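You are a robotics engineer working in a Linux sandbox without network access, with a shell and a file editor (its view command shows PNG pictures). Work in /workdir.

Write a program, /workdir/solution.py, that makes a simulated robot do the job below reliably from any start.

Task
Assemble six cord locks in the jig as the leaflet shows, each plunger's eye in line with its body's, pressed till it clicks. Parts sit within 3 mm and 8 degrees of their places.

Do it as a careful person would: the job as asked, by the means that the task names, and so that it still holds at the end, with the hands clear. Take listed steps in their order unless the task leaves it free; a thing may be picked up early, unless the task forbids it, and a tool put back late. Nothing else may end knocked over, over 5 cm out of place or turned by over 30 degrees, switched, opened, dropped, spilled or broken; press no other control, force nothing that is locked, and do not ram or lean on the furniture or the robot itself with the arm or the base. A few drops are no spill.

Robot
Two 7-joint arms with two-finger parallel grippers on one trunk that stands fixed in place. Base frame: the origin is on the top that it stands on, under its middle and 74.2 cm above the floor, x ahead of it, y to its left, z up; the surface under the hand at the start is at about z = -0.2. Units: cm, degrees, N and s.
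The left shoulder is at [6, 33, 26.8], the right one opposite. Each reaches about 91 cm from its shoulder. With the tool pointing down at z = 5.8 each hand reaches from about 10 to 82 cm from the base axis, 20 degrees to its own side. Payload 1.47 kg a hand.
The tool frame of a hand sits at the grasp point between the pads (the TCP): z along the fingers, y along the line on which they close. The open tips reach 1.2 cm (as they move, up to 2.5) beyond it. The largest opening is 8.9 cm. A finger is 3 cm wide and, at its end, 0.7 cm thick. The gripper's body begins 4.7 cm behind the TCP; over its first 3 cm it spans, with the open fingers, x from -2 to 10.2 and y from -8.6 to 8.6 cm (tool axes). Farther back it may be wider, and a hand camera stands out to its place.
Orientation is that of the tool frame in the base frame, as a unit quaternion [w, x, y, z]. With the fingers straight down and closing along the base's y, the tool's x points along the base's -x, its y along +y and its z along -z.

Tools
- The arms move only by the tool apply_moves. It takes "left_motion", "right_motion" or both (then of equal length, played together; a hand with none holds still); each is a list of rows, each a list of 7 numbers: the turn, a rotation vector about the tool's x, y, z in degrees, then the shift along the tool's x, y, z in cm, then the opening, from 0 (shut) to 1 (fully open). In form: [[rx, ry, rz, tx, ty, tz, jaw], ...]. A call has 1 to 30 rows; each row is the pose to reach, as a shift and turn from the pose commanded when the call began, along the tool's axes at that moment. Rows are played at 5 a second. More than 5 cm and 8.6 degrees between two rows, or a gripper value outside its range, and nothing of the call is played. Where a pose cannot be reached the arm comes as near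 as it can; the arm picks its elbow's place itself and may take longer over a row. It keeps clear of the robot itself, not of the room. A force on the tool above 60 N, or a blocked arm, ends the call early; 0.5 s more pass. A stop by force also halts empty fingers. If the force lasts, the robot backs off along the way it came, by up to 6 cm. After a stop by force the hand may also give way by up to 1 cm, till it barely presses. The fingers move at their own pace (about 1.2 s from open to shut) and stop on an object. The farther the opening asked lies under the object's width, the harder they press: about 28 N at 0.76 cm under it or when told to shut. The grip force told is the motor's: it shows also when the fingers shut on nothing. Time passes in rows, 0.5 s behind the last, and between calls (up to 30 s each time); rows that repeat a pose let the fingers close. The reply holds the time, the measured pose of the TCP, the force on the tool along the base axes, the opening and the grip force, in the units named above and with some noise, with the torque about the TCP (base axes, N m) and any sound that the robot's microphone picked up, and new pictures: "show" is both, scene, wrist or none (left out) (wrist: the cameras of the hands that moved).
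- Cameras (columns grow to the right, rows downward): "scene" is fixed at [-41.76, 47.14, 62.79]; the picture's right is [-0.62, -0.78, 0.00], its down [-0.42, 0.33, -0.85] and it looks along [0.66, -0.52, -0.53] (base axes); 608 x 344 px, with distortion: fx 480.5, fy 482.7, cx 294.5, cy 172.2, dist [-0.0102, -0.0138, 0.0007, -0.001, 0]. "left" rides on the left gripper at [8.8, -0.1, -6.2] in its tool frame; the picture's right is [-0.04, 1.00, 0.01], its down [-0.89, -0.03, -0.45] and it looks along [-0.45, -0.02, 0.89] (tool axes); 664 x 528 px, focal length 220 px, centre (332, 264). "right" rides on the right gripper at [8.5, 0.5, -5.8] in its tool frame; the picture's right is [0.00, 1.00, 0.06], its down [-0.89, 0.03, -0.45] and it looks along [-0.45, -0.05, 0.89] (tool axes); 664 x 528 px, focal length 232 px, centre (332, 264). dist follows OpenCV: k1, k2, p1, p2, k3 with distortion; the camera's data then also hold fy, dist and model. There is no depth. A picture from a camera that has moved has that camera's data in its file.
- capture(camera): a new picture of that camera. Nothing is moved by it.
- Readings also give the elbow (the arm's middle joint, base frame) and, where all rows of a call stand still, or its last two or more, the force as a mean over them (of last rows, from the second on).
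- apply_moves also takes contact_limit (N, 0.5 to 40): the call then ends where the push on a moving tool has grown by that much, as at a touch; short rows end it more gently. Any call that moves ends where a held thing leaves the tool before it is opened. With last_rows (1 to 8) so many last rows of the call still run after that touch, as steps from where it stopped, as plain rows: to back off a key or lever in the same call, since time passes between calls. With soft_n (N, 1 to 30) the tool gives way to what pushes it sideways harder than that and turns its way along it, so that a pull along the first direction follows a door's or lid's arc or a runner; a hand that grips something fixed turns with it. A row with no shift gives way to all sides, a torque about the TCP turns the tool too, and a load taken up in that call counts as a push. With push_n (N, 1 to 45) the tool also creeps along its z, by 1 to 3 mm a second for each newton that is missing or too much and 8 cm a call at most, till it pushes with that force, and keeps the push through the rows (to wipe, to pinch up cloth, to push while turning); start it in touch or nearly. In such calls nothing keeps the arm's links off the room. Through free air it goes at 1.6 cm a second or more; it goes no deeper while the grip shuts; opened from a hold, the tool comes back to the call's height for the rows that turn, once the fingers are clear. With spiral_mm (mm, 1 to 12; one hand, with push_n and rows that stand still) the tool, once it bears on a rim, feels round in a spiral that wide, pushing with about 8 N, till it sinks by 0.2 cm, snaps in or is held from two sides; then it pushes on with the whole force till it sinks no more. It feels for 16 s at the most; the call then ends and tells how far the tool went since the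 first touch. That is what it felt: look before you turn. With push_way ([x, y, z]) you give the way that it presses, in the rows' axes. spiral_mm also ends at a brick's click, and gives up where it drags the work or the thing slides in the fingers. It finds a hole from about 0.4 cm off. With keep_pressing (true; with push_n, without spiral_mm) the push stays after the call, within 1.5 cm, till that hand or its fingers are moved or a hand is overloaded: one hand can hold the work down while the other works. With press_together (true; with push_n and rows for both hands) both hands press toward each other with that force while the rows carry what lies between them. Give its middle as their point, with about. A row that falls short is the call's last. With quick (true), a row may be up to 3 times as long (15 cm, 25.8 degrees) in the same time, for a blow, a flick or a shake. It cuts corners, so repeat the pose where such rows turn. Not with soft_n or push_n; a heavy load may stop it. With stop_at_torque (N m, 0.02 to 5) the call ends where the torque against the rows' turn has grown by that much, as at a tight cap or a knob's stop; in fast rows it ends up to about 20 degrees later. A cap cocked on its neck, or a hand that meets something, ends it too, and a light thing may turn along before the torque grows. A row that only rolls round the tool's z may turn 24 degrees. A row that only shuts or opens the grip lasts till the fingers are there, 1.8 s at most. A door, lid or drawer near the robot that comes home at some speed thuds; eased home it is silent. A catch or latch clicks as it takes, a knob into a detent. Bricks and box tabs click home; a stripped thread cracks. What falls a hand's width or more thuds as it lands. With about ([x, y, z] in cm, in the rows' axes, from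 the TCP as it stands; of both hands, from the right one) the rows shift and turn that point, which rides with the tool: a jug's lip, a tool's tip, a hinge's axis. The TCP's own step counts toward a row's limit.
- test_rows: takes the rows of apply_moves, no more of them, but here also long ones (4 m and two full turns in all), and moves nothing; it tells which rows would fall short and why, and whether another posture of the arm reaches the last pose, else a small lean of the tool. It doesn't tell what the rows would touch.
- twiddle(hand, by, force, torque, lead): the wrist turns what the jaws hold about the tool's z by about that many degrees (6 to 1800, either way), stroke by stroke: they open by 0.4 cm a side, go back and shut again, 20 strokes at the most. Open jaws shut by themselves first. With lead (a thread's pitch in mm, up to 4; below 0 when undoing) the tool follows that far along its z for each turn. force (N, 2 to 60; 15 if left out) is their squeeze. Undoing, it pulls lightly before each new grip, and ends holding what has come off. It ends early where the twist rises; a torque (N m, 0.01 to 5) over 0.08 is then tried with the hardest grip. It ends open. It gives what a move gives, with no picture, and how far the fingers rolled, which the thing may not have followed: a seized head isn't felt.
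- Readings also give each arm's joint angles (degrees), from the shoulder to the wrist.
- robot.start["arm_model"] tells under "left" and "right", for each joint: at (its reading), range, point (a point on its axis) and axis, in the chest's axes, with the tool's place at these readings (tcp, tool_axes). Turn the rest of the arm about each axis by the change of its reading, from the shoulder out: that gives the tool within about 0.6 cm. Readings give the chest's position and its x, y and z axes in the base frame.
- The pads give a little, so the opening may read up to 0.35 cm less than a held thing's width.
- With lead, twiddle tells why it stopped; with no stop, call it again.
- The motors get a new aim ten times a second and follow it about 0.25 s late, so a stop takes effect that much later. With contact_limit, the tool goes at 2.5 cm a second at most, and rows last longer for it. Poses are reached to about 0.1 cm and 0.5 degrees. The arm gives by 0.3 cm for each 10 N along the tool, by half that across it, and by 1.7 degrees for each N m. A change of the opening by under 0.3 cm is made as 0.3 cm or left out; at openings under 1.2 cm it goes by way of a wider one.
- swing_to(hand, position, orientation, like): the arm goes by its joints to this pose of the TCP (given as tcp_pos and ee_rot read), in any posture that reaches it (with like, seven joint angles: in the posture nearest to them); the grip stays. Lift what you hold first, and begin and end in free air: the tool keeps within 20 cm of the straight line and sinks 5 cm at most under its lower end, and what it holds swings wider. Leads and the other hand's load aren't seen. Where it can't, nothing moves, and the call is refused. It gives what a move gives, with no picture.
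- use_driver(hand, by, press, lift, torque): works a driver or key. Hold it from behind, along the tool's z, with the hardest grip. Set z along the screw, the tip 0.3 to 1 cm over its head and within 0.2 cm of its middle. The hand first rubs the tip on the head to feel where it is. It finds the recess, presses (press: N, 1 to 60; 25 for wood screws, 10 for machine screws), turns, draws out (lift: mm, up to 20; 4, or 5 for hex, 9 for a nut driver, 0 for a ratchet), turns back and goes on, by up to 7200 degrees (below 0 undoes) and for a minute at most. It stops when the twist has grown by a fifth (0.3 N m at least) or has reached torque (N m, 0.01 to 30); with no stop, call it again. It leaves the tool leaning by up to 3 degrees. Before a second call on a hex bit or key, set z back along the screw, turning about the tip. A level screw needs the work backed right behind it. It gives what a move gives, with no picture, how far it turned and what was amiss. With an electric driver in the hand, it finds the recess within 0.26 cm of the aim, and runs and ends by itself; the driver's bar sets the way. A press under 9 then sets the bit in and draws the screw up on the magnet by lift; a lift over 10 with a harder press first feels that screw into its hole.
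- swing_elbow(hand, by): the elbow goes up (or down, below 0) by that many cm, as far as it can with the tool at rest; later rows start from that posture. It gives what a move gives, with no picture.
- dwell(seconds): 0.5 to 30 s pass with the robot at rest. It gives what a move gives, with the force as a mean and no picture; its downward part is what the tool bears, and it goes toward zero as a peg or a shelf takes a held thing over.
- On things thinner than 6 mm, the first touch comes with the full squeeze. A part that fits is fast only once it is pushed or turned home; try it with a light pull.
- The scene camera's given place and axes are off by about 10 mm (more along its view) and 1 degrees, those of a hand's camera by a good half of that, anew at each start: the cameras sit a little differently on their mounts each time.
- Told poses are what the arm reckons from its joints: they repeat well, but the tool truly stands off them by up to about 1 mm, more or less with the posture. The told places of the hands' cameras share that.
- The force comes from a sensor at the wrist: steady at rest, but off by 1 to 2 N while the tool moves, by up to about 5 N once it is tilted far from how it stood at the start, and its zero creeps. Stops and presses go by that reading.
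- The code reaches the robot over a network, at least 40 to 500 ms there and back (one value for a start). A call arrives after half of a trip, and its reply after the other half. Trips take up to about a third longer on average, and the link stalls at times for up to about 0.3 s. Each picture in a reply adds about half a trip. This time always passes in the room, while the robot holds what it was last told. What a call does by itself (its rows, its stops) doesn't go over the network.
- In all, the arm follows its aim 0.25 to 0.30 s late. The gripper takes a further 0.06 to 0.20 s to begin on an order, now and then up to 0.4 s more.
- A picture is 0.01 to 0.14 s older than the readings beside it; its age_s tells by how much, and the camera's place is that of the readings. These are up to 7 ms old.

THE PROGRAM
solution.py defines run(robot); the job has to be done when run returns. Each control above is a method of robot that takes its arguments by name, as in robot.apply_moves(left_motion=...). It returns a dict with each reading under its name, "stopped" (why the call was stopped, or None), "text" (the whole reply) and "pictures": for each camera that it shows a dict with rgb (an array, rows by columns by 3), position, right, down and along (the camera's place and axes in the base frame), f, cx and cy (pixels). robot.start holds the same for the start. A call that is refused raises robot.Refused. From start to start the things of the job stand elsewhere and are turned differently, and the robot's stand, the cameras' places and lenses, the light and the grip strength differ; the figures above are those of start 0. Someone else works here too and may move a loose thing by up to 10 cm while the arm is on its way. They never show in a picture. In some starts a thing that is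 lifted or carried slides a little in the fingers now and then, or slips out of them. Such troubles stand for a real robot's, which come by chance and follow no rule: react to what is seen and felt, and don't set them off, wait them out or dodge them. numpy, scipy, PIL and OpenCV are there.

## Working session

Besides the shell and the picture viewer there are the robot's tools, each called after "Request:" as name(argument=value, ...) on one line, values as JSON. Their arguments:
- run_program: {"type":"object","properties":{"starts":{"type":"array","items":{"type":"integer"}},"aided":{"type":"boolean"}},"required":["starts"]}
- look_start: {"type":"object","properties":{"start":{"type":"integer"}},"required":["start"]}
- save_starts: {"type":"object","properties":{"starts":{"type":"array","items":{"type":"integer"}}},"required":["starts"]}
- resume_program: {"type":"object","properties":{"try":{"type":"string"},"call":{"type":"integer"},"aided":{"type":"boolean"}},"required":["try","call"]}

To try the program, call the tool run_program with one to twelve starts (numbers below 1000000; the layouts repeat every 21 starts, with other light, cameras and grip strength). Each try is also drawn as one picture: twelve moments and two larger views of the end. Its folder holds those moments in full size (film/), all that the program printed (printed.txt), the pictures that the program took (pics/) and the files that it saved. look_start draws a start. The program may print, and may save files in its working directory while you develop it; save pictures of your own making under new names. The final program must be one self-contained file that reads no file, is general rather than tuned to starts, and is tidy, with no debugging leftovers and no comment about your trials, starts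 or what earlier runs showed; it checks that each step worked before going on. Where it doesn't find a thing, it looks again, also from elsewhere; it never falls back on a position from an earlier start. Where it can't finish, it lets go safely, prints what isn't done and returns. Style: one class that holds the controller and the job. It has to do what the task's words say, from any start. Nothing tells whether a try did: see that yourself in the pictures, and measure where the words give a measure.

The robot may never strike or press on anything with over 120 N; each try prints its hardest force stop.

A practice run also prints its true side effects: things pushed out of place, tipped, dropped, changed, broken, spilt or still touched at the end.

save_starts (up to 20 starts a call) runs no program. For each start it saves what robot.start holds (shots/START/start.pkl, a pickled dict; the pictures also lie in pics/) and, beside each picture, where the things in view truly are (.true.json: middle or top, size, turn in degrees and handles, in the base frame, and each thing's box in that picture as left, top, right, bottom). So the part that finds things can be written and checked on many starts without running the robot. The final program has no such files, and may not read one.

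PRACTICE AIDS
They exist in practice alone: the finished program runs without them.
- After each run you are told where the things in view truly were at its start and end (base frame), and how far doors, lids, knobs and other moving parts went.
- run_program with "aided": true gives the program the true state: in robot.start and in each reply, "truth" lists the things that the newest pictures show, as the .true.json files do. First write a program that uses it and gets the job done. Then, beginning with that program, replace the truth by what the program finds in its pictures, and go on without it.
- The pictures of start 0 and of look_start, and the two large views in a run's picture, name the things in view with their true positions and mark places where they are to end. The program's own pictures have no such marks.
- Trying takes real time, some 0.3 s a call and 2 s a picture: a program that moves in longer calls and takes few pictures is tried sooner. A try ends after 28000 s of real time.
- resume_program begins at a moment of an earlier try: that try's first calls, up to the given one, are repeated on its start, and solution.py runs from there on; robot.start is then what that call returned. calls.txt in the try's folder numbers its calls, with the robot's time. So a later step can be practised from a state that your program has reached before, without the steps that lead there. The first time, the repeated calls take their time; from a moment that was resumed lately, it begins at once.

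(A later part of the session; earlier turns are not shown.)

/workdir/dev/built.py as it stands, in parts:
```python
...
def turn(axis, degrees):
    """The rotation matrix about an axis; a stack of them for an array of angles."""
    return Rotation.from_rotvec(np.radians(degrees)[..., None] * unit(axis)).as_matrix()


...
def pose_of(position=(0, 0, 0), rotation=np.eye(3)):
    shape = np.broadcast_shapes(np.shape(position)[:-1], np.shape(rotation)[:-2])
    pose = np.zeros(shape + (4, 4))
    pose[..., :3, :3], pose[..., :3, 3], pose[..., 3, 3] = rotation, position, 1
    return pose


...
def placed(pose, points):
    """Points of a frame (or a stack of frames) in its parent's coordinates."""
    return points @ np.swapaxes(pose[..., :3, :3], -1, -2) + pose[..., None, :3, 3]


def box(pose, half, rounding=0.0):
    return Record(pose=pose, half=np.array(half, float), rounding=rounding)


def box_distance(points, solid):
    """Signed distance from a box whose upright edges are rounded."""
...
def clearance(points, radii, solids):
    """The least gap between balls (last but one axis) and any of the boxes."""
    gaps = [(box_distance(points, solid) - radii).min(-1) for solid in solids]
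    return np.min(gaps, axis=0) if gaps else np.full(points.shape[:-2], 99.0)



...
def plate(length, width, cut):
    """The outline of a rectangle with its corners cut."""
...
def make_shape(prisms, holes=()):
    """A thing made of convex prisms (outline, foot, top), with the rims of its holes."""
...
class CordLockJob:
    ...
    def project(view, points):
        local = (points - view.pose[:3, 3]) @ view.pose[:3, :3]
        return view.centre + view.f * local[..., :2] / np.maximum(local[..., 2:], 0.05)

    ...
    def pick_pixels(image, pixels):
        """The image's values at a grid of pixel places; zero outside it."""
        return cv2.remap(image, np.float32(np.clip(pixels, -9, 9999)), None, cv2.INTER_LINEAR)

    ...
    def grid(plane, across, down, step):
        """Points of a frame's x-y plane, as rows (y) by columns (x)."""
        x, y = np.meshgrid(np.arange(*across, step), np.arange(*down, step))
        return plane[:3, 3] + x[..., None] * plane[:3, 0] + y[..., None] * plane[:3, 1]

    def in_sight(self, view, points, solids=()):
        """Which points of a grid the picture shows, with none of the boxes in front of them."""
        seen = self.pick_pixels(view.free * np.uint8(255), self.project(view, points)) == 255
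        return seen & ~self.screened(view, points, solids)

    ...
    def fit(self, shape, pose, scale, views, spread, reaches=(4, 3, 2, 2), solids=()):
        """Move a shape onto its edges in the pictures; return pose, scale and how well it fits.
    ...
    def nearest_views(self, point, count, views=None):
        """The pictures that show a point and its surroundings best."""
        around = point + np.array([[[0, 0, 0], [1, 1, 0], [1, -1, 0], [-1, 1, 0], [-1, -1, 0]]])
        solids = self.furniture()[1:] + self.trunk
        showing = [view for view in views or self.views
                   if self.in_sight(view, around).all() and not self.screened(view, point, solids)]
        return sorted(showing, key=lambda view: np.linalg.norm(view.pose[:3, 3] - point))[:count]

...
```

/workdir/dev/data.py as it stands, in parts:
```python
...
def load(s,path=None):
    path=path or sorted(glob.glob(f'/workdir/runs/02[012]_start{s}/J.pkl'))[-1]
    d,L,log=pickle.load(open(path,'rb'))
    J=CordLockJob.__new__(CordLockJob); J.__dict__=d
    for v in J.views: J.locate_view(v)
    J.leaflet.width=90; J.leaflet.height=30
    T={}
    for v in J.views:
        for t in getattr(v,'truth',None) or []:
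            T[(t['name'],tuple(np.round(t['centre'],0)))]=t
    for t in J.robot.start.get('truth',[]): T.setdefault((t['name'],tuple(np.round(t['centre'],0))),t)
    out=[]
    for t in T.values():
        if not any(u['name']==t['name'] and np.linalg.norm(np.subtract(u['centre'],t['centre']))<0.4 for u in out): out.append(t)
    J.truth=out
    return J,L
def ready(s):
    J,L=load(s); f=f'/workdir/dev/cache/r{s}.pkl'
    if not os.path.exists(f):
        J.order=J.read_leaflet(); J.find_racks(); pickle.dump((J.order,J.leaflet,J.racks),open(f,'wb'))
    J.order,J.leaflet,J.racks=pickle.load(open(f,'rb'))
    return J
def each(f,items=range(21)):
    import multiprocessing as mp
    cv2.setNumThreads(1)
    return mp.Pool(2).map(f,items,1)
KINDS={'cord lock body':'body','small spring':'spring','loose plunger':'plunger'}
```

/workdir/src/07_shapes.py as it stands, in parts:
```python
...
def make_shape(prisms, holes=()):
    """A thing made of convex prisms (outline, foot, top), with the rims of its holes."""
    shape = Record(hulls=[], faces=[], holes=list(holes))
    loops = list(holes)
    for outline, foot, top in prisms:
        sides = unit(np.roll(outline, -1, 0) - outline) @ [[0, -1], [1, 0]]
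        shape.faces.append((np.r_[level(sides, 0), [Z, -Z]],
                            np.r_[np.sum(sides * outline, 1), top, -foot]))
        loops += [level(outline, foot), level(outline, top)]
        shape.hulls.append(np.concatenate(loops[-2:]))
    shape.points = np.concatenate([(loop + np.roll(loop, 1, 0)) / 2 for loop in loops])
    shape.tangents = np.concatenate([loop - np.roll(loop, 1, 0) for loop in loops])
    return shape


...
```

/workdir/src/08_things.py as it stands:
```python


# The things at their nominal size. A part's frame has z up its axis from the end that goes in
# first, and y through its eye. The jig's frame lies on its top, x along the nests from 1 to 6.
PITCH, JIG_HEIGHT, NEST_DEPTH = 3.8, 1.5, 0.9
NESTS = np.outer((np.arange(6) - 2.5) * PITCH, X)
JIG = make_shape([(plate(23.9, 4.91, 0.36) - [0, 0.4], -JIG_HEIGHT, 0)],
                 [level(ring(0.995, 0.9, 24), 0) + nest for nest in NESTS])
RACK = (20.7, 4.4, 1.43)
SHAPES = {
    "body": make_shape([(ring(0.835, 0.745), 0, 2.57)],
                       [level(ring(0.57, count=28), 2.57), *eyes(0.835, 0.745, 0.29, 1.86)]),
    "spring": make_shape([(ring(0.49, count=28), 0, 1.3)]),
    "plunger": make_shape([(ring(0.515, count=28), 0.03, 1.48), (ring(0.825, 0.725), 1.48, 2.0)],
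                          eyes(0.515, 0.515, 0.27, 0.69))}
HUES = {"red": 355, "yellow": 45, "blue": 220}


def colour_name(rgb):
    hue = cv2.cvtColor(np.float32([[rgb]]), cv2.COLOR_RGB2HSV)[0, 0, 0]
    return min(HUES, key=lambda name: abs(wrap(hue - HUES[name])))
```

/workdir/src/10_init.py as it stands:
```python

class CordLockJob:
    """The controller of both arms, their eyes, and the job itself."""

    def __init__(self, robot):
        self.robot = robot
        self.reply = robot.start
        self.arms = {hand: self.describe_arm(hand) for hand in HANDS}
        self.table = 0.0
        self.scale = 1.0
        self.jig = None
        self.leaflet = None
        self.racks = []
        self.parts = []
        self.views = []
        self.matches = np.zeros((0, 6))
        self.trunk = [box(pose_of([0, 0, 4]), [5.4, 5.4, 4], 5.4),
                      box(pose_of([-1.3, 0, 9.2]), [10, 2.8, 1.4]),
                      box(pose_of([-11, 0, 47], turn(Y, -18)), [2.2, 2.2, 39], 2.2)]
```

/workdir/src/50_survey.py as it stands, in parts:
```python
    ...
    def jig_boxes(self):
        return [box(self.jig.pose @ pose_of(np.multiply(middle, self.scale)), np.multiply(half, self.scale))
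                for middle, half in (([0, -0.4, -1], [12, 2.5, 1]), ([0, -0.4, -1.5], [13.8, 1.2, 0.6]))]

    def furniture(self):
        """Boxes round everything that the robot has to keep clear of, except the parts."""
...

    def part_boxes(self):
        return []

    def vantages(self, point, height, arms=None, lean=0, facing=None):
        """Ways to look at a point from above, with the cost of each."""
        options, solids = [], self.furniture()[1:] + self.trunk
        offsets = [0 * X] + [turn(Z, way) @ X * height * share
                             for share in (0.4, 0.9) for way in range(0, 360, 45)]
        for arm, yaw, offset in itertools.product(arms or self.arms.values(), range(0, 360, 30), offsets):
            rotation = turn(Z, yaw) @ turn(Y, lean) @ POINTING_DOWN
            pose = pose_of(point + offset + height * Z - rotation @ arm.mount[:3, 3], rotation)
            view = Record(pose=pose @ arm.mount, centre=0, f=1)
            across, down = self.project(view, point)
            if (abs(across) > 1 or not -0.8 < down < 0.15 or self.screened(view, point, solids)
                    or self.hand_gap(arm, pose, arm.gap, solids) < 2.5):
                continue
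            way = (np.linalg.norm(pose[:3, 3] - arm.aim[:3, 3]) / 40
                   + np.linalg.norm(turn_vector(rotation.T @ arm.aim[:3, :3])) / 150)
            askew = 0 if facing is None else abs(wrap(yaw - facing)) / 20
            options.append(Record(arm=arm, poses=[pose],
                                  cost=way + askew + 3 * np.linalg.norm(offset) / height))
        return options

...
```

View /workdir/pics/a.png

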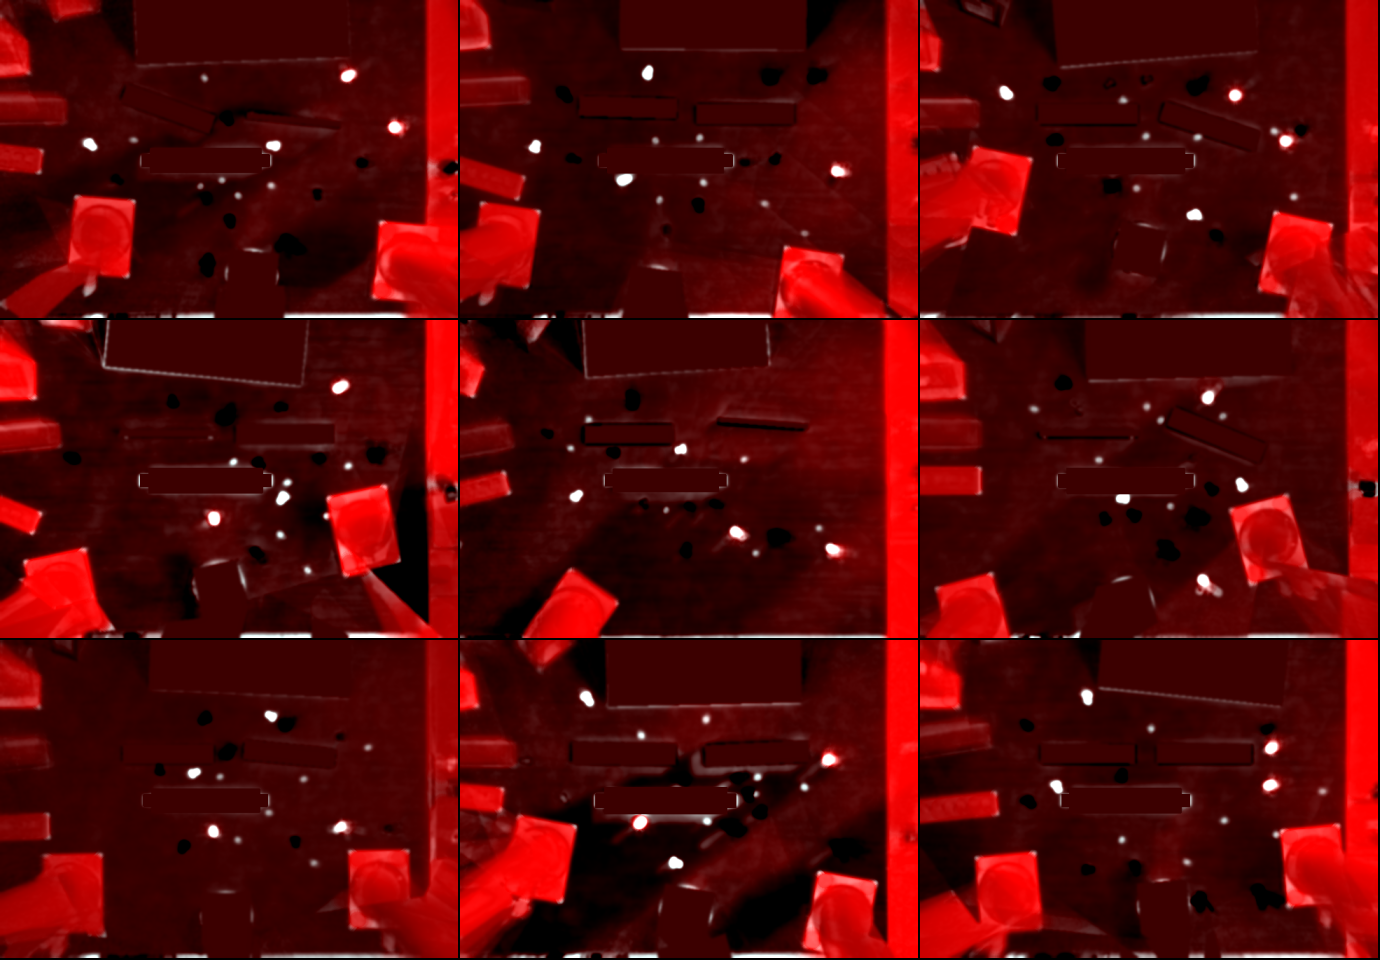

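```bash
cd /workdir && cat > dev/t20.py <<'EOF'
exec(open('/workdir/dev/data.py').read())
ims=[]
for s,hand in ((12,'right'),(17,'right'),(0,'left'),(14,'right')):
    J=ready(s); a=J.arms[hand]; p=a.points[0]*[1,1,0]
    vs=J.nearest_views(p+[7,0,1.],10)
    mk=lambda l,w,h,dx: make_shape([(plate(l,w,0.05)+[dx,0],0,h)])
    pose=pose_of(p+J.table*Z)
    print(s,a.points[0],J.table)
    for c,half,h in ((p,11,0),(0*p,11,0),(0*p,11,3)):
        P=J.grid(pose_of(c+h*Z,turn(Z,-90)@turn(X,180)),(-half,half),(-half,half),0.06)
        tot=0;W=0
        for v in J.views:
            w=J.in_sight(v,P)*(20/np.linalg.norm(P-v.pose[:3,3],axis=2))**6
            tot=tot+J.pick_pixels(v.rgb,J.project(v,P))*w[...,None]; W=W+w
        im=np.clip(1.5*tot/np.maximum(W,1e-9)[...,None],0,255).astype('u1')
        for i in range(-10,11,1):
            for j in range(-10,11,1): cv2.circle(im,(round((i+half)/.06),round((j+half)/.06)),1 if i%5==0 and j%5==0 else 0,(0,255,0),-1)
        ims.append(im)
grid([ims[i+3*j] for i in range(3) for j in range(4)],4)
EOF
python3 dev/t20.py
```

```text
12 [  6.01 -33.01  26.79] -0.9744547721865988
17 [  6.   -32.99  26.79] -0.14464771219973338
0 [ 5.99 32.99 26.82] -0.19808869182621147
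14 [  6.02 -32.98  26.81] -0.12796059635158974
```

View /workdir/pics/a.png

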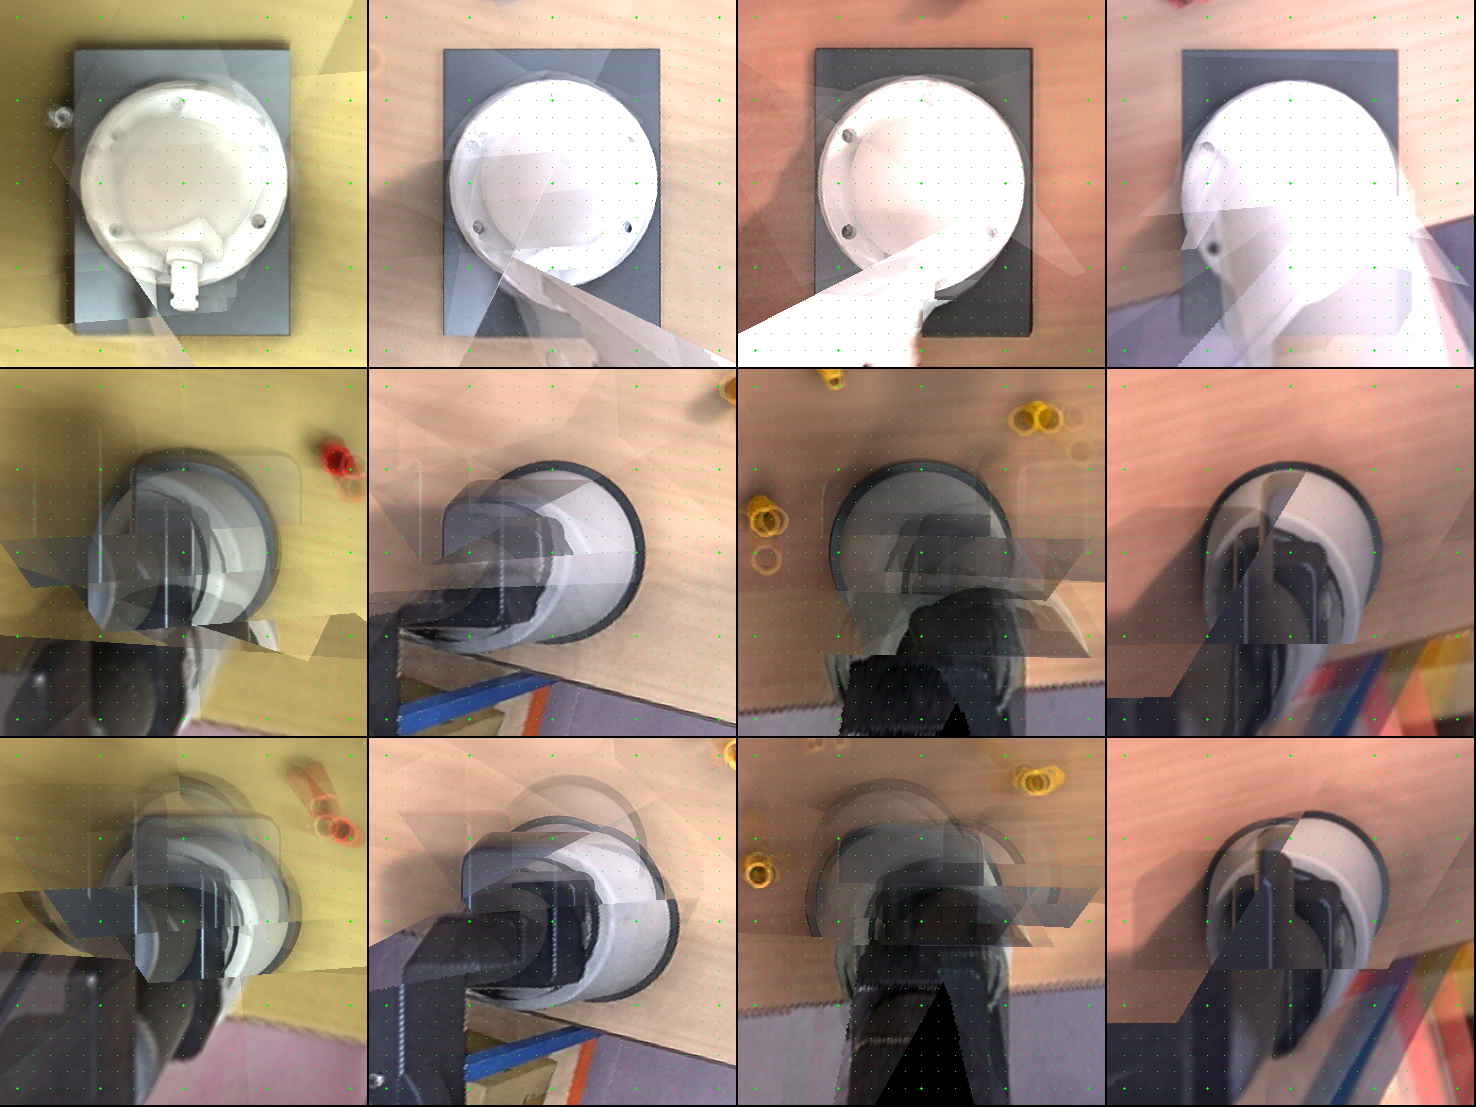

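```bash
cd /workdir && cat > dev/t21.py <<'EOF'
exec(open('/workdir/dev/data.py').read())
ims=[]
for s in (0,1,5,9,13,17,20):
    J=ready(s)
    T=sorted([u for u in J.truth if u['name']=='small spring'],key=lambda u:(-round(u['tilt']/45),np.linalg.norm(u['centre']-J.jig.pose[:3,3])))
    print(s,[(u['tilt'],u['yaw']) for u in T])
    for u in T[:2]:
        p=np.array(u['centre'])
        for v in J.nearest_views(p,5):
            c=J.project(v,p); half=1.5*v.f/((p-v.pose[:3,3])@v.pose[:3,2])
            x,y=np.meshgrid(*[np.linspace(-half,half,130)]*2)
            im=np.clip(cv2.remap(v.rgb,np.float32(x+c[0]),np.float32(y+c[1]),cv2.INTER_CUBIC)*1.3,0,255).astype('u1')
            cv2.putText(im,f'{s} {np.linalg.norm(p-v.pose[:3,3]):.0f}',(2,10),0,.35,(0,255,0)); ims.append(im)
grid(ims,10)
for r in ('008','010','011','016'):
    K=pickle.load(open(glob.glob(f'/workdir/runs/{r}_*/kept.pkl')[0],'rb')); print(r,[v.tag for v in K])
EOF
python3 dev/t21.py
```

```text
0 [(0, 125.0), (0, 54.0), (0, -68.0), (0, 29.0), (0, 83.0), (0, -4.0)]
1 [(0, -171.0), (0, 135.0), (0, -144.0), (0, 92.0), (0, 67.0), (0, -14.0)]
5 [(90, 79.0), (0, 77.0), (0, -59.0), (0, 141.0), (0, -152.0), (0, 14.0)]
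9 [(0, 3.0), (0, -133.0), (0, -148.0), (0, -135.0), (0, 29.0), (0, -20.0)]
13 [(90, -94.0), (0, -73.0), (0, -55.0), (0, 145.0), (0, 82.0), (0, -110.0)]
17 [(0, -101.0), (0, -93.0), (0, 80.0), (0, 39.0), (0, 101.0), (0, -28.0)]
20 [(0, -49.0), (0, 113.0), (0, 74.0), (0, 30.0), (0, 125.0), (0, -177.0)]
008 ['pre', 'held', 'over', 'in', 'pre', 'held', 'over', 'in', 'pl', 'pre']
010 ['at', 'grip', 'held', 'over', 'down', 'open', 'in']
011 ['over', 'down', 'open', 'in']
016 ['start', 'pressed', 'up', 'grip', 'turned', 'after', 'side', 'low']
```

View /workdir/pics/a.png

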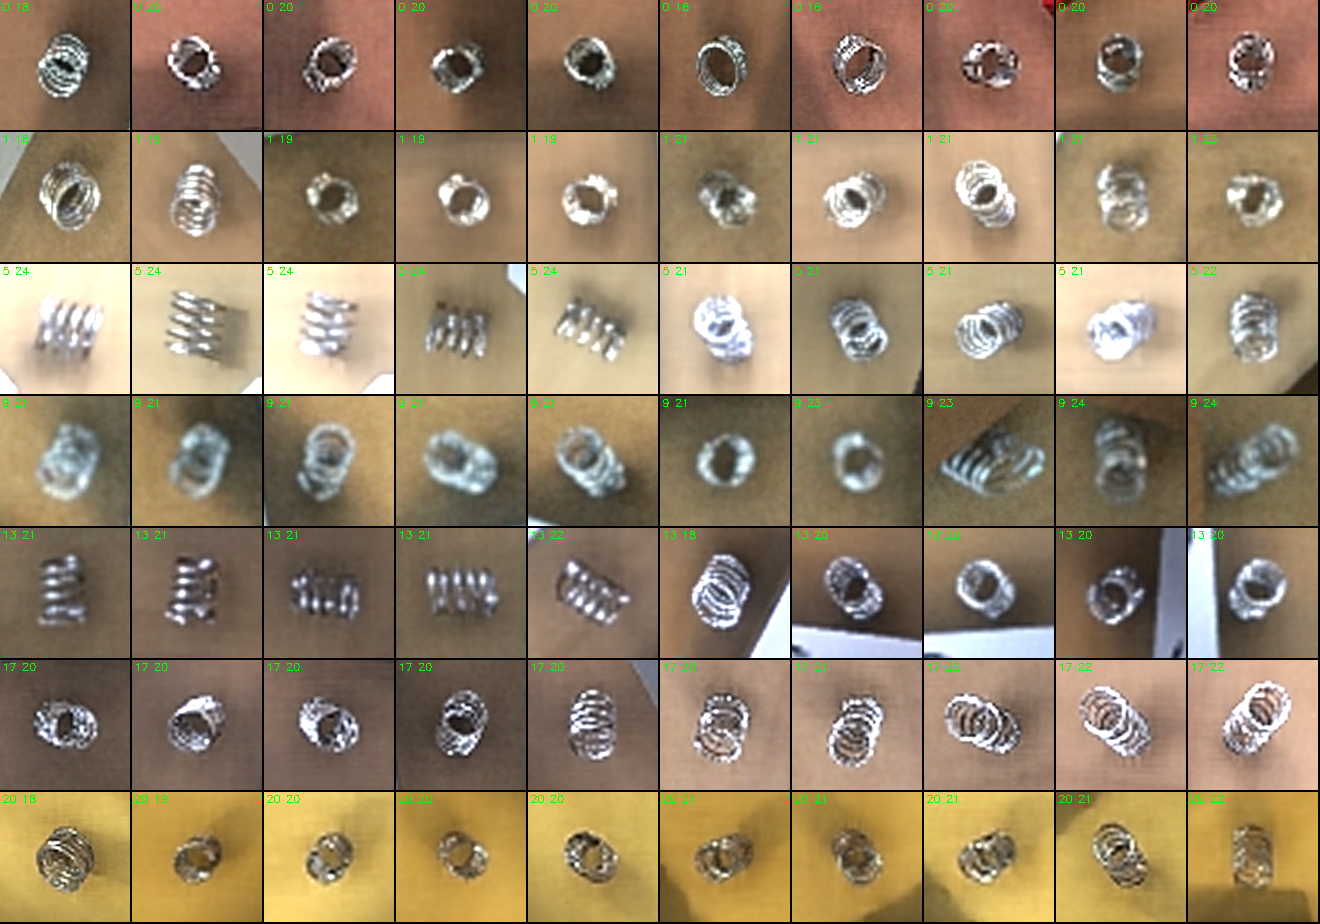

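```bash
cd /workdir && python3 - <<'EOF'
p='/workdir/src/08_things.py'; s=open(p).read()
s=s.replace('HUES = {','''
# The faces on which each kind of part can rest.
RESTS = {
    "body": {"upright": np.eye(3), "upside down": turn(X, 180), "on a flat": turn(X, 90),
             "on its round": turn(X, 90) @ turn(Z, 90)},
    "spring": {"upright": np.eye(3), "on its side": turn(X, 90)},
    "plunger": {"upright": np.eye(3), "upside down": turn(X, 180), "on a flat": turn(X, 81),
                "on its round": turn(X, 77) @ turn(Z, 90)}}

# Mixes of log red, green and blue in which each colour stands out from the wood.
TINTS = {"red": (1, -1, 0), "yellow": (0, 1, -1), "blue": (-1, 0, 1), "steel": (-0.5, -0.5, 1)}
HUES = {''')
open(p,'w').write(s)
p='/workdir/src/10_init.py'; s=open(p).read()
s=s.replace("box(pose_of([0, 0, 4]), [5.4, 5.4, 4], 5.4)","box(pose_of([0, 0, 2]), [5.55, 5.55, 6], 5.55)")
s=s.rstrip('\n')+'''
        self.feet = [box(pose_of(arm.points[0] * [1, 1, 0] + middle), half, rounding)
                     for arm in self.arms.values()
                     for middle, half, rounding in (([-0.55, 0, -2], [8.6, 6.55, 2], 0),
                                                    ([0, 0, 0], [6.3, 6.3, 2], 6.3),
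                                                    ([0, 0, 16], [5, 5, 16], 5))]
'''
open(p,'w').write(s)
p='/workdir/src/50_survey.py'; s=open(p).read()
s=s.replace("[13.8, 1.2, 0.6]","[14.1, 1.3, 0.75]")
s=s.replace('''    def part_boxes(self):
        return []

''','''    def screens(self):
        """Boxes round the larger things that may stand in the line of sight."""
        return self.furniture()[1:] + self.trunk + self.feet

''').replace("self.furniture()[1:] + self.trunk\n","self.screens()\n")
open(p,'w').write(s)
p='/workdir/src/07_shapes.py'; s=open(p).read()
s=s.replace("    return shape\n","    shape.half = np.ptp(shape.points, axis=0) / 2\n    shape.middle = shape.points.min(0) + shape.half\n    return shape\n")
open(p,'w').write(s)
p='/workdir/dev/data.py'; s=open(p).read()
s=s.replace("J=CordLockJob.__new__(CordLockJob); J.__dict__=d","J=CordLockJob(d['robot']); d.pop('trunk'); J.__dict__.update(d)")
open(p,'w').write(s)
EOF
cat > src/56_parts.py <<'EOF'

    # ------------------------------------------------------- finding the parts

    def part_box(self, part):
        shape = SHAPES[part.kind]
        return box(part.pose @ pose_of(shape.middle * self.scale), shape.half * self.scale,
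                   shape.half[1] * self.scale)

    def part_boxes(self, but=None):
        return [self.part_box(part) for part in self.parts if part is not but]

    def middle(self, part):
        return self.part_box(part).pose[:3, 3]

    def floor(self, points):
        """The height of what a part would rest on at these places."""
        heights = np.full(points.shape[:-1], self.table)
        for solid in self.jig_boxes() + self.racks + self.feet:
            under = box_distance(points * [1, 1, 0] + solid.pose[2, 3] * Z, solid) < 0
            heights = np.where(under, np.maximum(heights, solid.pose[2, 3] + solid.half[2]), heights)
        nests = placed(self.jig.pose, NESTS * self.scale)
        in_nest = np.linalg.norm((points[..., None, :] - nests)[..., :2], axis=-1).min(-1) < 0.7
        return heights - in_nest * NEST_DEPTH * self.scale

    def tint(self, view, colour, points):
        """How much more of a colour the picture has at these points than the wood round them."""
        image = cv2.transform(np.log(view.rgb + np.float32(10)), np.float32([TINTS[colour]]))
        spot = points.reshape(-1, 3)[np.linalg.norm(points - view.pose[:3, 3], axis=-1).argmin()]
        wood = self.grid(pose_of([*spot[:2], self.table]), (-10, 10), (-10, 10), 0.7)
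        plain = self.pick_pixels(image, self.project(view, wood))[self.in_sight(view, wood, self.screens())]
        return self.pick_pixels(image, self.project(view, points)) - np.median(plain if len(plain) else image)

    def find_spots(self, views, centre, half):
        """Places round a centre where the pictures agree on a small patch of one of the colours."""
        step, screens = 0.15, self.screens()
        points = self.grid(pose_of(centre, self.jig.pose[:3, :3]), *np.outer(half, [-1, 1]), step)
        points[..., 2] = self.floor(points) + 0.6
        bare = clearance(points[..., None, :] * [1, 1, 0] + self.table * Z, 0.2, screens) > 0
        weights = [np.float32(self.weight(view, points, screens)) for view in views]
        seen = sum(weights) > 0.3
        maps = {colour: sum(weight * self.tint(view, colour, points) for view, weight in zip(views, weights))
                / (sum(weights) + 0.05) for colour in TINTS}
        vivid = np.max([maps[colour] for colour in HUES], axis=0)
        coloured = cv2.dilate(np.uint8(vivid > 0.75), np.ones((5, 5))) > 0
        spots = []
        for colour, tint in maps.items():
            steel = colour == "steel"
            known = np.float32(seen & bare & ~coloured if steel else seen)
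            hoop = cv2.circle(np.zeros((31, 31), np.float32), (15, 15), 7 if steel else 13, 1, 2)
            around = np.sqrt(cv2.filter2D(known * np.maximum(tint, 0) ** 2, -1, hoop).clip(0)
                             / (cv2.filter2D(known, -1, hoop) + 1))
            score = cv2.GaussianBlur(known * tint, None, 2 if steel else 3) - around * (1.5 if steel else 1)
            peaks = (score == cv2.dilate(score, np.ones((13, 13)))) & (score > (0.04 if steel else 0.2))
            spots += [Record(colour=colour, place=points[i, j], score=score[i, j])
                      for i, j in np.argwhere(peaks & (steel | (tint == vivid)))]
        return sorted(spots, key=lambda spot: -spot.score)

    def resting(self, kind, rotation, place):
        """The pose of a part that rests with its middle over a place."""
        shape = SHAPES[kind]
        lowest = ((shape.points - shape.middle) @ rotation[2]).min() * self.scale
        return pose_of([*place[:2], self.floor(place) - lowest], rotation) @ pose_of(-shape.middle * self.scale)

    def match_patch(self, colour, kind, poses, views, solids, reach=0.8):
        """Of the poses, shifted over the level, the one that best covers the colour in the pictures."""
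        shape, step, half = SHAPES[kind], 0.06 if kind == "spring" else 0.1, 32
        centre, margin = placed(poses[0], shape.middle[None] * self.scale)[0], round(reach / step)
        points = self.grid(pose_of(centre), *[np.array([-half - margin, half + margin + 0.5]) * step] * 2, step)
        weights, tints = [], []
        for view in views:
            eye = view.pose[:3, 3]
            behind = eye + (points - eye) * (eye[2] - self.table) / (eye[2] - centre[2])
            weights.append(np.float32(self.weight(view, behind if colour == "steel" else points, solids)))
            tints.append(weights[-1] * self.tint(view, colour, points).clip(-0.1, 0.9))
        best = (-1, poses[0])
        for pose in poses:
            covered, size = 0, 1e-3
            for view, weight, tint in zip(views, weights, tints):
                eye, drawn = view.pose[:3, 3], np.zeros((2 * half + 1,) * 2, np.uint8)
                for hull in shape.hulls:
                    rays = placed(pose, hull * self.scale) - eye
                    flat = (eye - centre + rays * (centre[2] - eye[2]) / rays[:, 2:])[:, :2]
                    flat = np.int32((flat / step + half) * 16)
                    if kind == "spring":
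                        coils = np.int32(np.linspace(*np.split(flat, 2), 8))
                        coils = np.int32(coils * 0.9 + coils.mean(1, keepdims=True) * 0.1)
                        cv2.polylines(drawn, coils, True, 255, 1, cv2.LINE_AA, 4)
                    else:
                        cv2.fillConvexPoly(drawn, cv2.convexHull(flat), 255, cv2.LINE_8, 4)
                drawn = cv2.GaussianBlur(drawn / np.float32(255), None, 0.1 / step)
                covered = covered + cv2.matchTemplate(tint, drawn, cv2.TM_CCORR)
                size = size + cv2.matchTemplate(weight, drawn ** 2, cv2.TM_CCORR).clip(0)
            score = cv2.resize(covered / np.sqrt(size), None, fx=5, fy=5, interpolation=cv2.INTER_CUBIC)
            _, top, _, at = cv2.minMaxLoc(score)
            if top > best[0]:
                best = top, pose_of([*((np.array(at) - 2) / 5 - margin) * step, 0]) @ pose
        return best

    def refit(self, part, views, reaches=(3, 2, 2)):
        """Correct the pose of a resting part by the pictures; tell how well it then fits."""
        shape, tip = SHAPES[part.kind], 15 * (part.rest == "on its round")
        pose, _, quality = self.fit(shape, part.pose, self.scale, views, (0.3, 0.3, 0.05, tip, tip, 15, 0),
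                                    reaches, self.screens())
        part.pose = pose
        return quality

    def identify(self, spot, views):
        """The part that lies at a spot: its kind, the face it rests on, and its pose."""
        views = self.nearest_views(spot.place + 0.5 * Z, 8, views)
        steel, guesses = spot.colour == "steel", []
        solids = self.screens() + self.part_boxes()
        for kind in ("spring",) if steel else ("body", "plunger"):
            for rest, rotation in RESTS[kind].items():
                for first in (0,) if steel or rest.startswith("up") else (0, 180):
                    poses = [self.resting(kind, turn(Z, first + yaw) @ rotation, spot.place)
                             for yaw in range(0, 180, 15)]
                    cover, pose = self.match_patch(spot.colour, kind, poses, views, solids)
                    guesses.append(Record(kind=kind, colour=spot.colour, rest=rest, pose=pose, cover=cover, quality=0))
        most = max(guess.cover for guess in guesses)
        for guess in guesses:
            guess.cover /= most
            if guess.cover > 0.93 and not steel:
                guess.quality = self.refit(guess, views)
        self.dbg = sorted(guesses, key=lambda guess: -guess.cover - guess.quality / 4)
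        return self.dbg[0]
EOF
cat > dev/t22.py <<'EOF'
exec(open('/workdir/dev/data.py').read())
def one(s):
    J=ready(s); t=time.time()
    S=J.find_spots(J.views,placed(J.jig.pose,np.array([[5,0,0]]))[0],(42,30)); t1=time.time()-t
    pickle.dump(S,open(f'/workdir/dev/cache/spots{s}.pkl','wb'))
    T=[u for u in J.truth if u['name'] in KINDS]
    out=[]
    for c in TINTS:
        good=[];bad=[]
        for sp in S:
            if sp.colour!=c: continue
            u=min(T,key=lambda u:np.linalg.norm(u['centre'][:2]-sp.place[:2])); d=np.linalg.norm(u['centre'][:2]-sp.place[:2])
            if d<0.8 and (c=='steel')==(u['name']=='small spring'): good.append(sp.score)
            else: bad.append((round(float(sp.score),2),*np.int32(placed(np.linalg.inv(J.jig.pose),sp.place[None])[0,:2])))
        out.append(f"{len(good)} {min(good):.2f} {bad[:3]}")
    print(s,' | '.join(out),round(t1,1),flush=True)
each(one)
EOF
python3 dev/t22.py | sort -n
```

```text
0 4 0.70 [] | 4 0.83 [] | 4 0.98 [(0.27, 38, -14), (0.23, 13, -5), (0.22, -16, -24)] | 6 0.11 [(0.06, 32, 17), (0.06, 40, 8), (0.04, -31, 29)] 7.1
1 4 0.64 [] | 4 0.63 [] | 4 0.77 [(0.2, 26, -19)] | 6 0.10 [(0.05, 38, -3)] 8.1
2 4 0.67 [] | 4 0.47 [] | 4 0.89 [(0.24, 25, -20), (0.24, 35, -21), (0.24, -29, -12)] | 6 0.19 [(0.08, 32, 2), (0.05, 32, 15)] 6.9
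3 4 0.70 [] | 4 0.74 [] | 4 0.84 [(0.24, 33, -15), (0.23, -21, -13), (0.23, 43, -16)] | 6 0.14 [(0.11, 24, 2), (0.09, 23, 0), (0.05, -20, -24)] 7.5
4 4 0.63 [] | 4 0.79 [] | 4 0.91 [(0.26, 8, -17), (0.25, 6, 17), (0.24, 8, 4)] | 6 0.13 [(0.08, 33, 10), (0.07, 22, -17), (0.05, 19, -15)] 7.0
5 4 0.73 [] | 4 0.89 [] | 3 0.85 [(1.29, 5, 17), (0.28, -37, 19), (0.25, 23, -15)] | 6 0.14 [(0.04, 2, 6), (0.04, 25, -13)] 7.2
6 3 0.60 [(1.06, -3, 16)] | 4 0.75 [] | 4 0.86 [(0.24, 32, -12), (0.23, -21, 0), (0.22, 15, 4)] | 6 0.11 [(0.16, -36, 0), (0.04, 24, 13), (0.04, 35, 4)] 7.3
7 4 0.70 [] | 4 0.41 [] | 4 0.99 [(0.26, -28, -10), (0.24, 26, -15), (0.21, 16, 3)] | 6 0.16 [(0.09, -22, -10), (0.06, -2, -12), (0.05, -3, -13)] 7.4
8 4 0.75 [] | 4 0.71 [] | 4 1.05 [(0.31, 33, -11), (0.29, 30, -7), (0.29, 33, 11)] | 6 0.18 [(0.1, -32, -12), (0.08, 0, -6), (0.08, 7, -13)] 7.7
9 3 0.81 [(0.99, -29, 8)] | 4 0.88 [] | 4 0.95 [(0.3, 33, -16), (0.29, -5, 13), (0.28, 29, 2)] | 6 0.15 [] 7.5
10 4 0.69 [] | 4 0.61 [] | 4 0.96 [(0.29, 9, -9), (0.28, 37, -12), (0.28, -17, -11)] | 6 0.16 [(0.08, 29, -1), (0.04, 22, 5)] 7.6
11 4 0.72 [] | 4 0.71 [] | 4 0.90 [(0.21, 29, 25), (0.21, 28, -9), (0.2, -25, -19)] | 6 0.15 [(0.05, -23, 15)] 7.3
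12 4 0.76 [] | 4 0.77 [] | 4 0.30 [(0.31, 30, -18), (0.26, -37, 18), (0.26, -26, -15)] | 6 0.18 [(0.1, -37, 17), (0.08, -36, 24), (0.05, 18, -3)] 7.9
13 4 0.66 [] | 4 0.65 [] | 4 0.89 [(0.32, 37, -10), (0.3, 37, -6), (0.3, -37, 24)] | 6 0.16 [(0.18, 38, 1), (0.1, 7, 17), (0.09, 38, 0)] 7.3
14 4 0.64 [] | 4 0.74 [] | 4 0.82 [(0.22, -5, 14), (0.21, 10, 16), (0.21, 26, 4)] | 6 0.14 [] 6.9
15 4 1.02 [] | 4 0.97 [] | 4 0.97 [(0.21, 16, 4), (0.2, -11, -26)] | 6 0.15 [(0.04, -28, 29)] 7.3
16 4 0.85 [] | 4 0.96 [] | 4 1.01 [(0.22, -37, 20), (0.22, 44, -6), (0.21, 34, -7)] | 6 0.08 [(0.06, -8, 23), (0.05, 32, 2), (0.04, 31, 9)] 6.9
17 4 0.85 [] | 4 0.73 [] | 4 0.97 [(0.31, 27, -21), (0.21, 23, -7)] | 6 0.12 [(0.05, 16, 17)] 7.0
18 4 0.66 [] | 4 0.59 [] | 4 0.80 [] | 6 0.11 [(0.06, 27, -6), (0.05, 3, -7)] 7.0
19 3 0.65 [(0.81, -23, 18)] | 4 0.61 [] | 4 0.89 [(0.29, 6, -9), (0.26, -20, -12), (0.26, 2, 6)] | 6 0.17 [(0.15, 43, 2), (0.06, 40, 1)] 7.0
20 4 0.73 [] | 4 0.56 [] | 4 1.14 [(0.37, 38, -25), (0.36, 37, -10), (0.29, -17, -13)] | 6 0.20 [(0.07, 24, -9), (0.05, -2, -6)] 7.3
```

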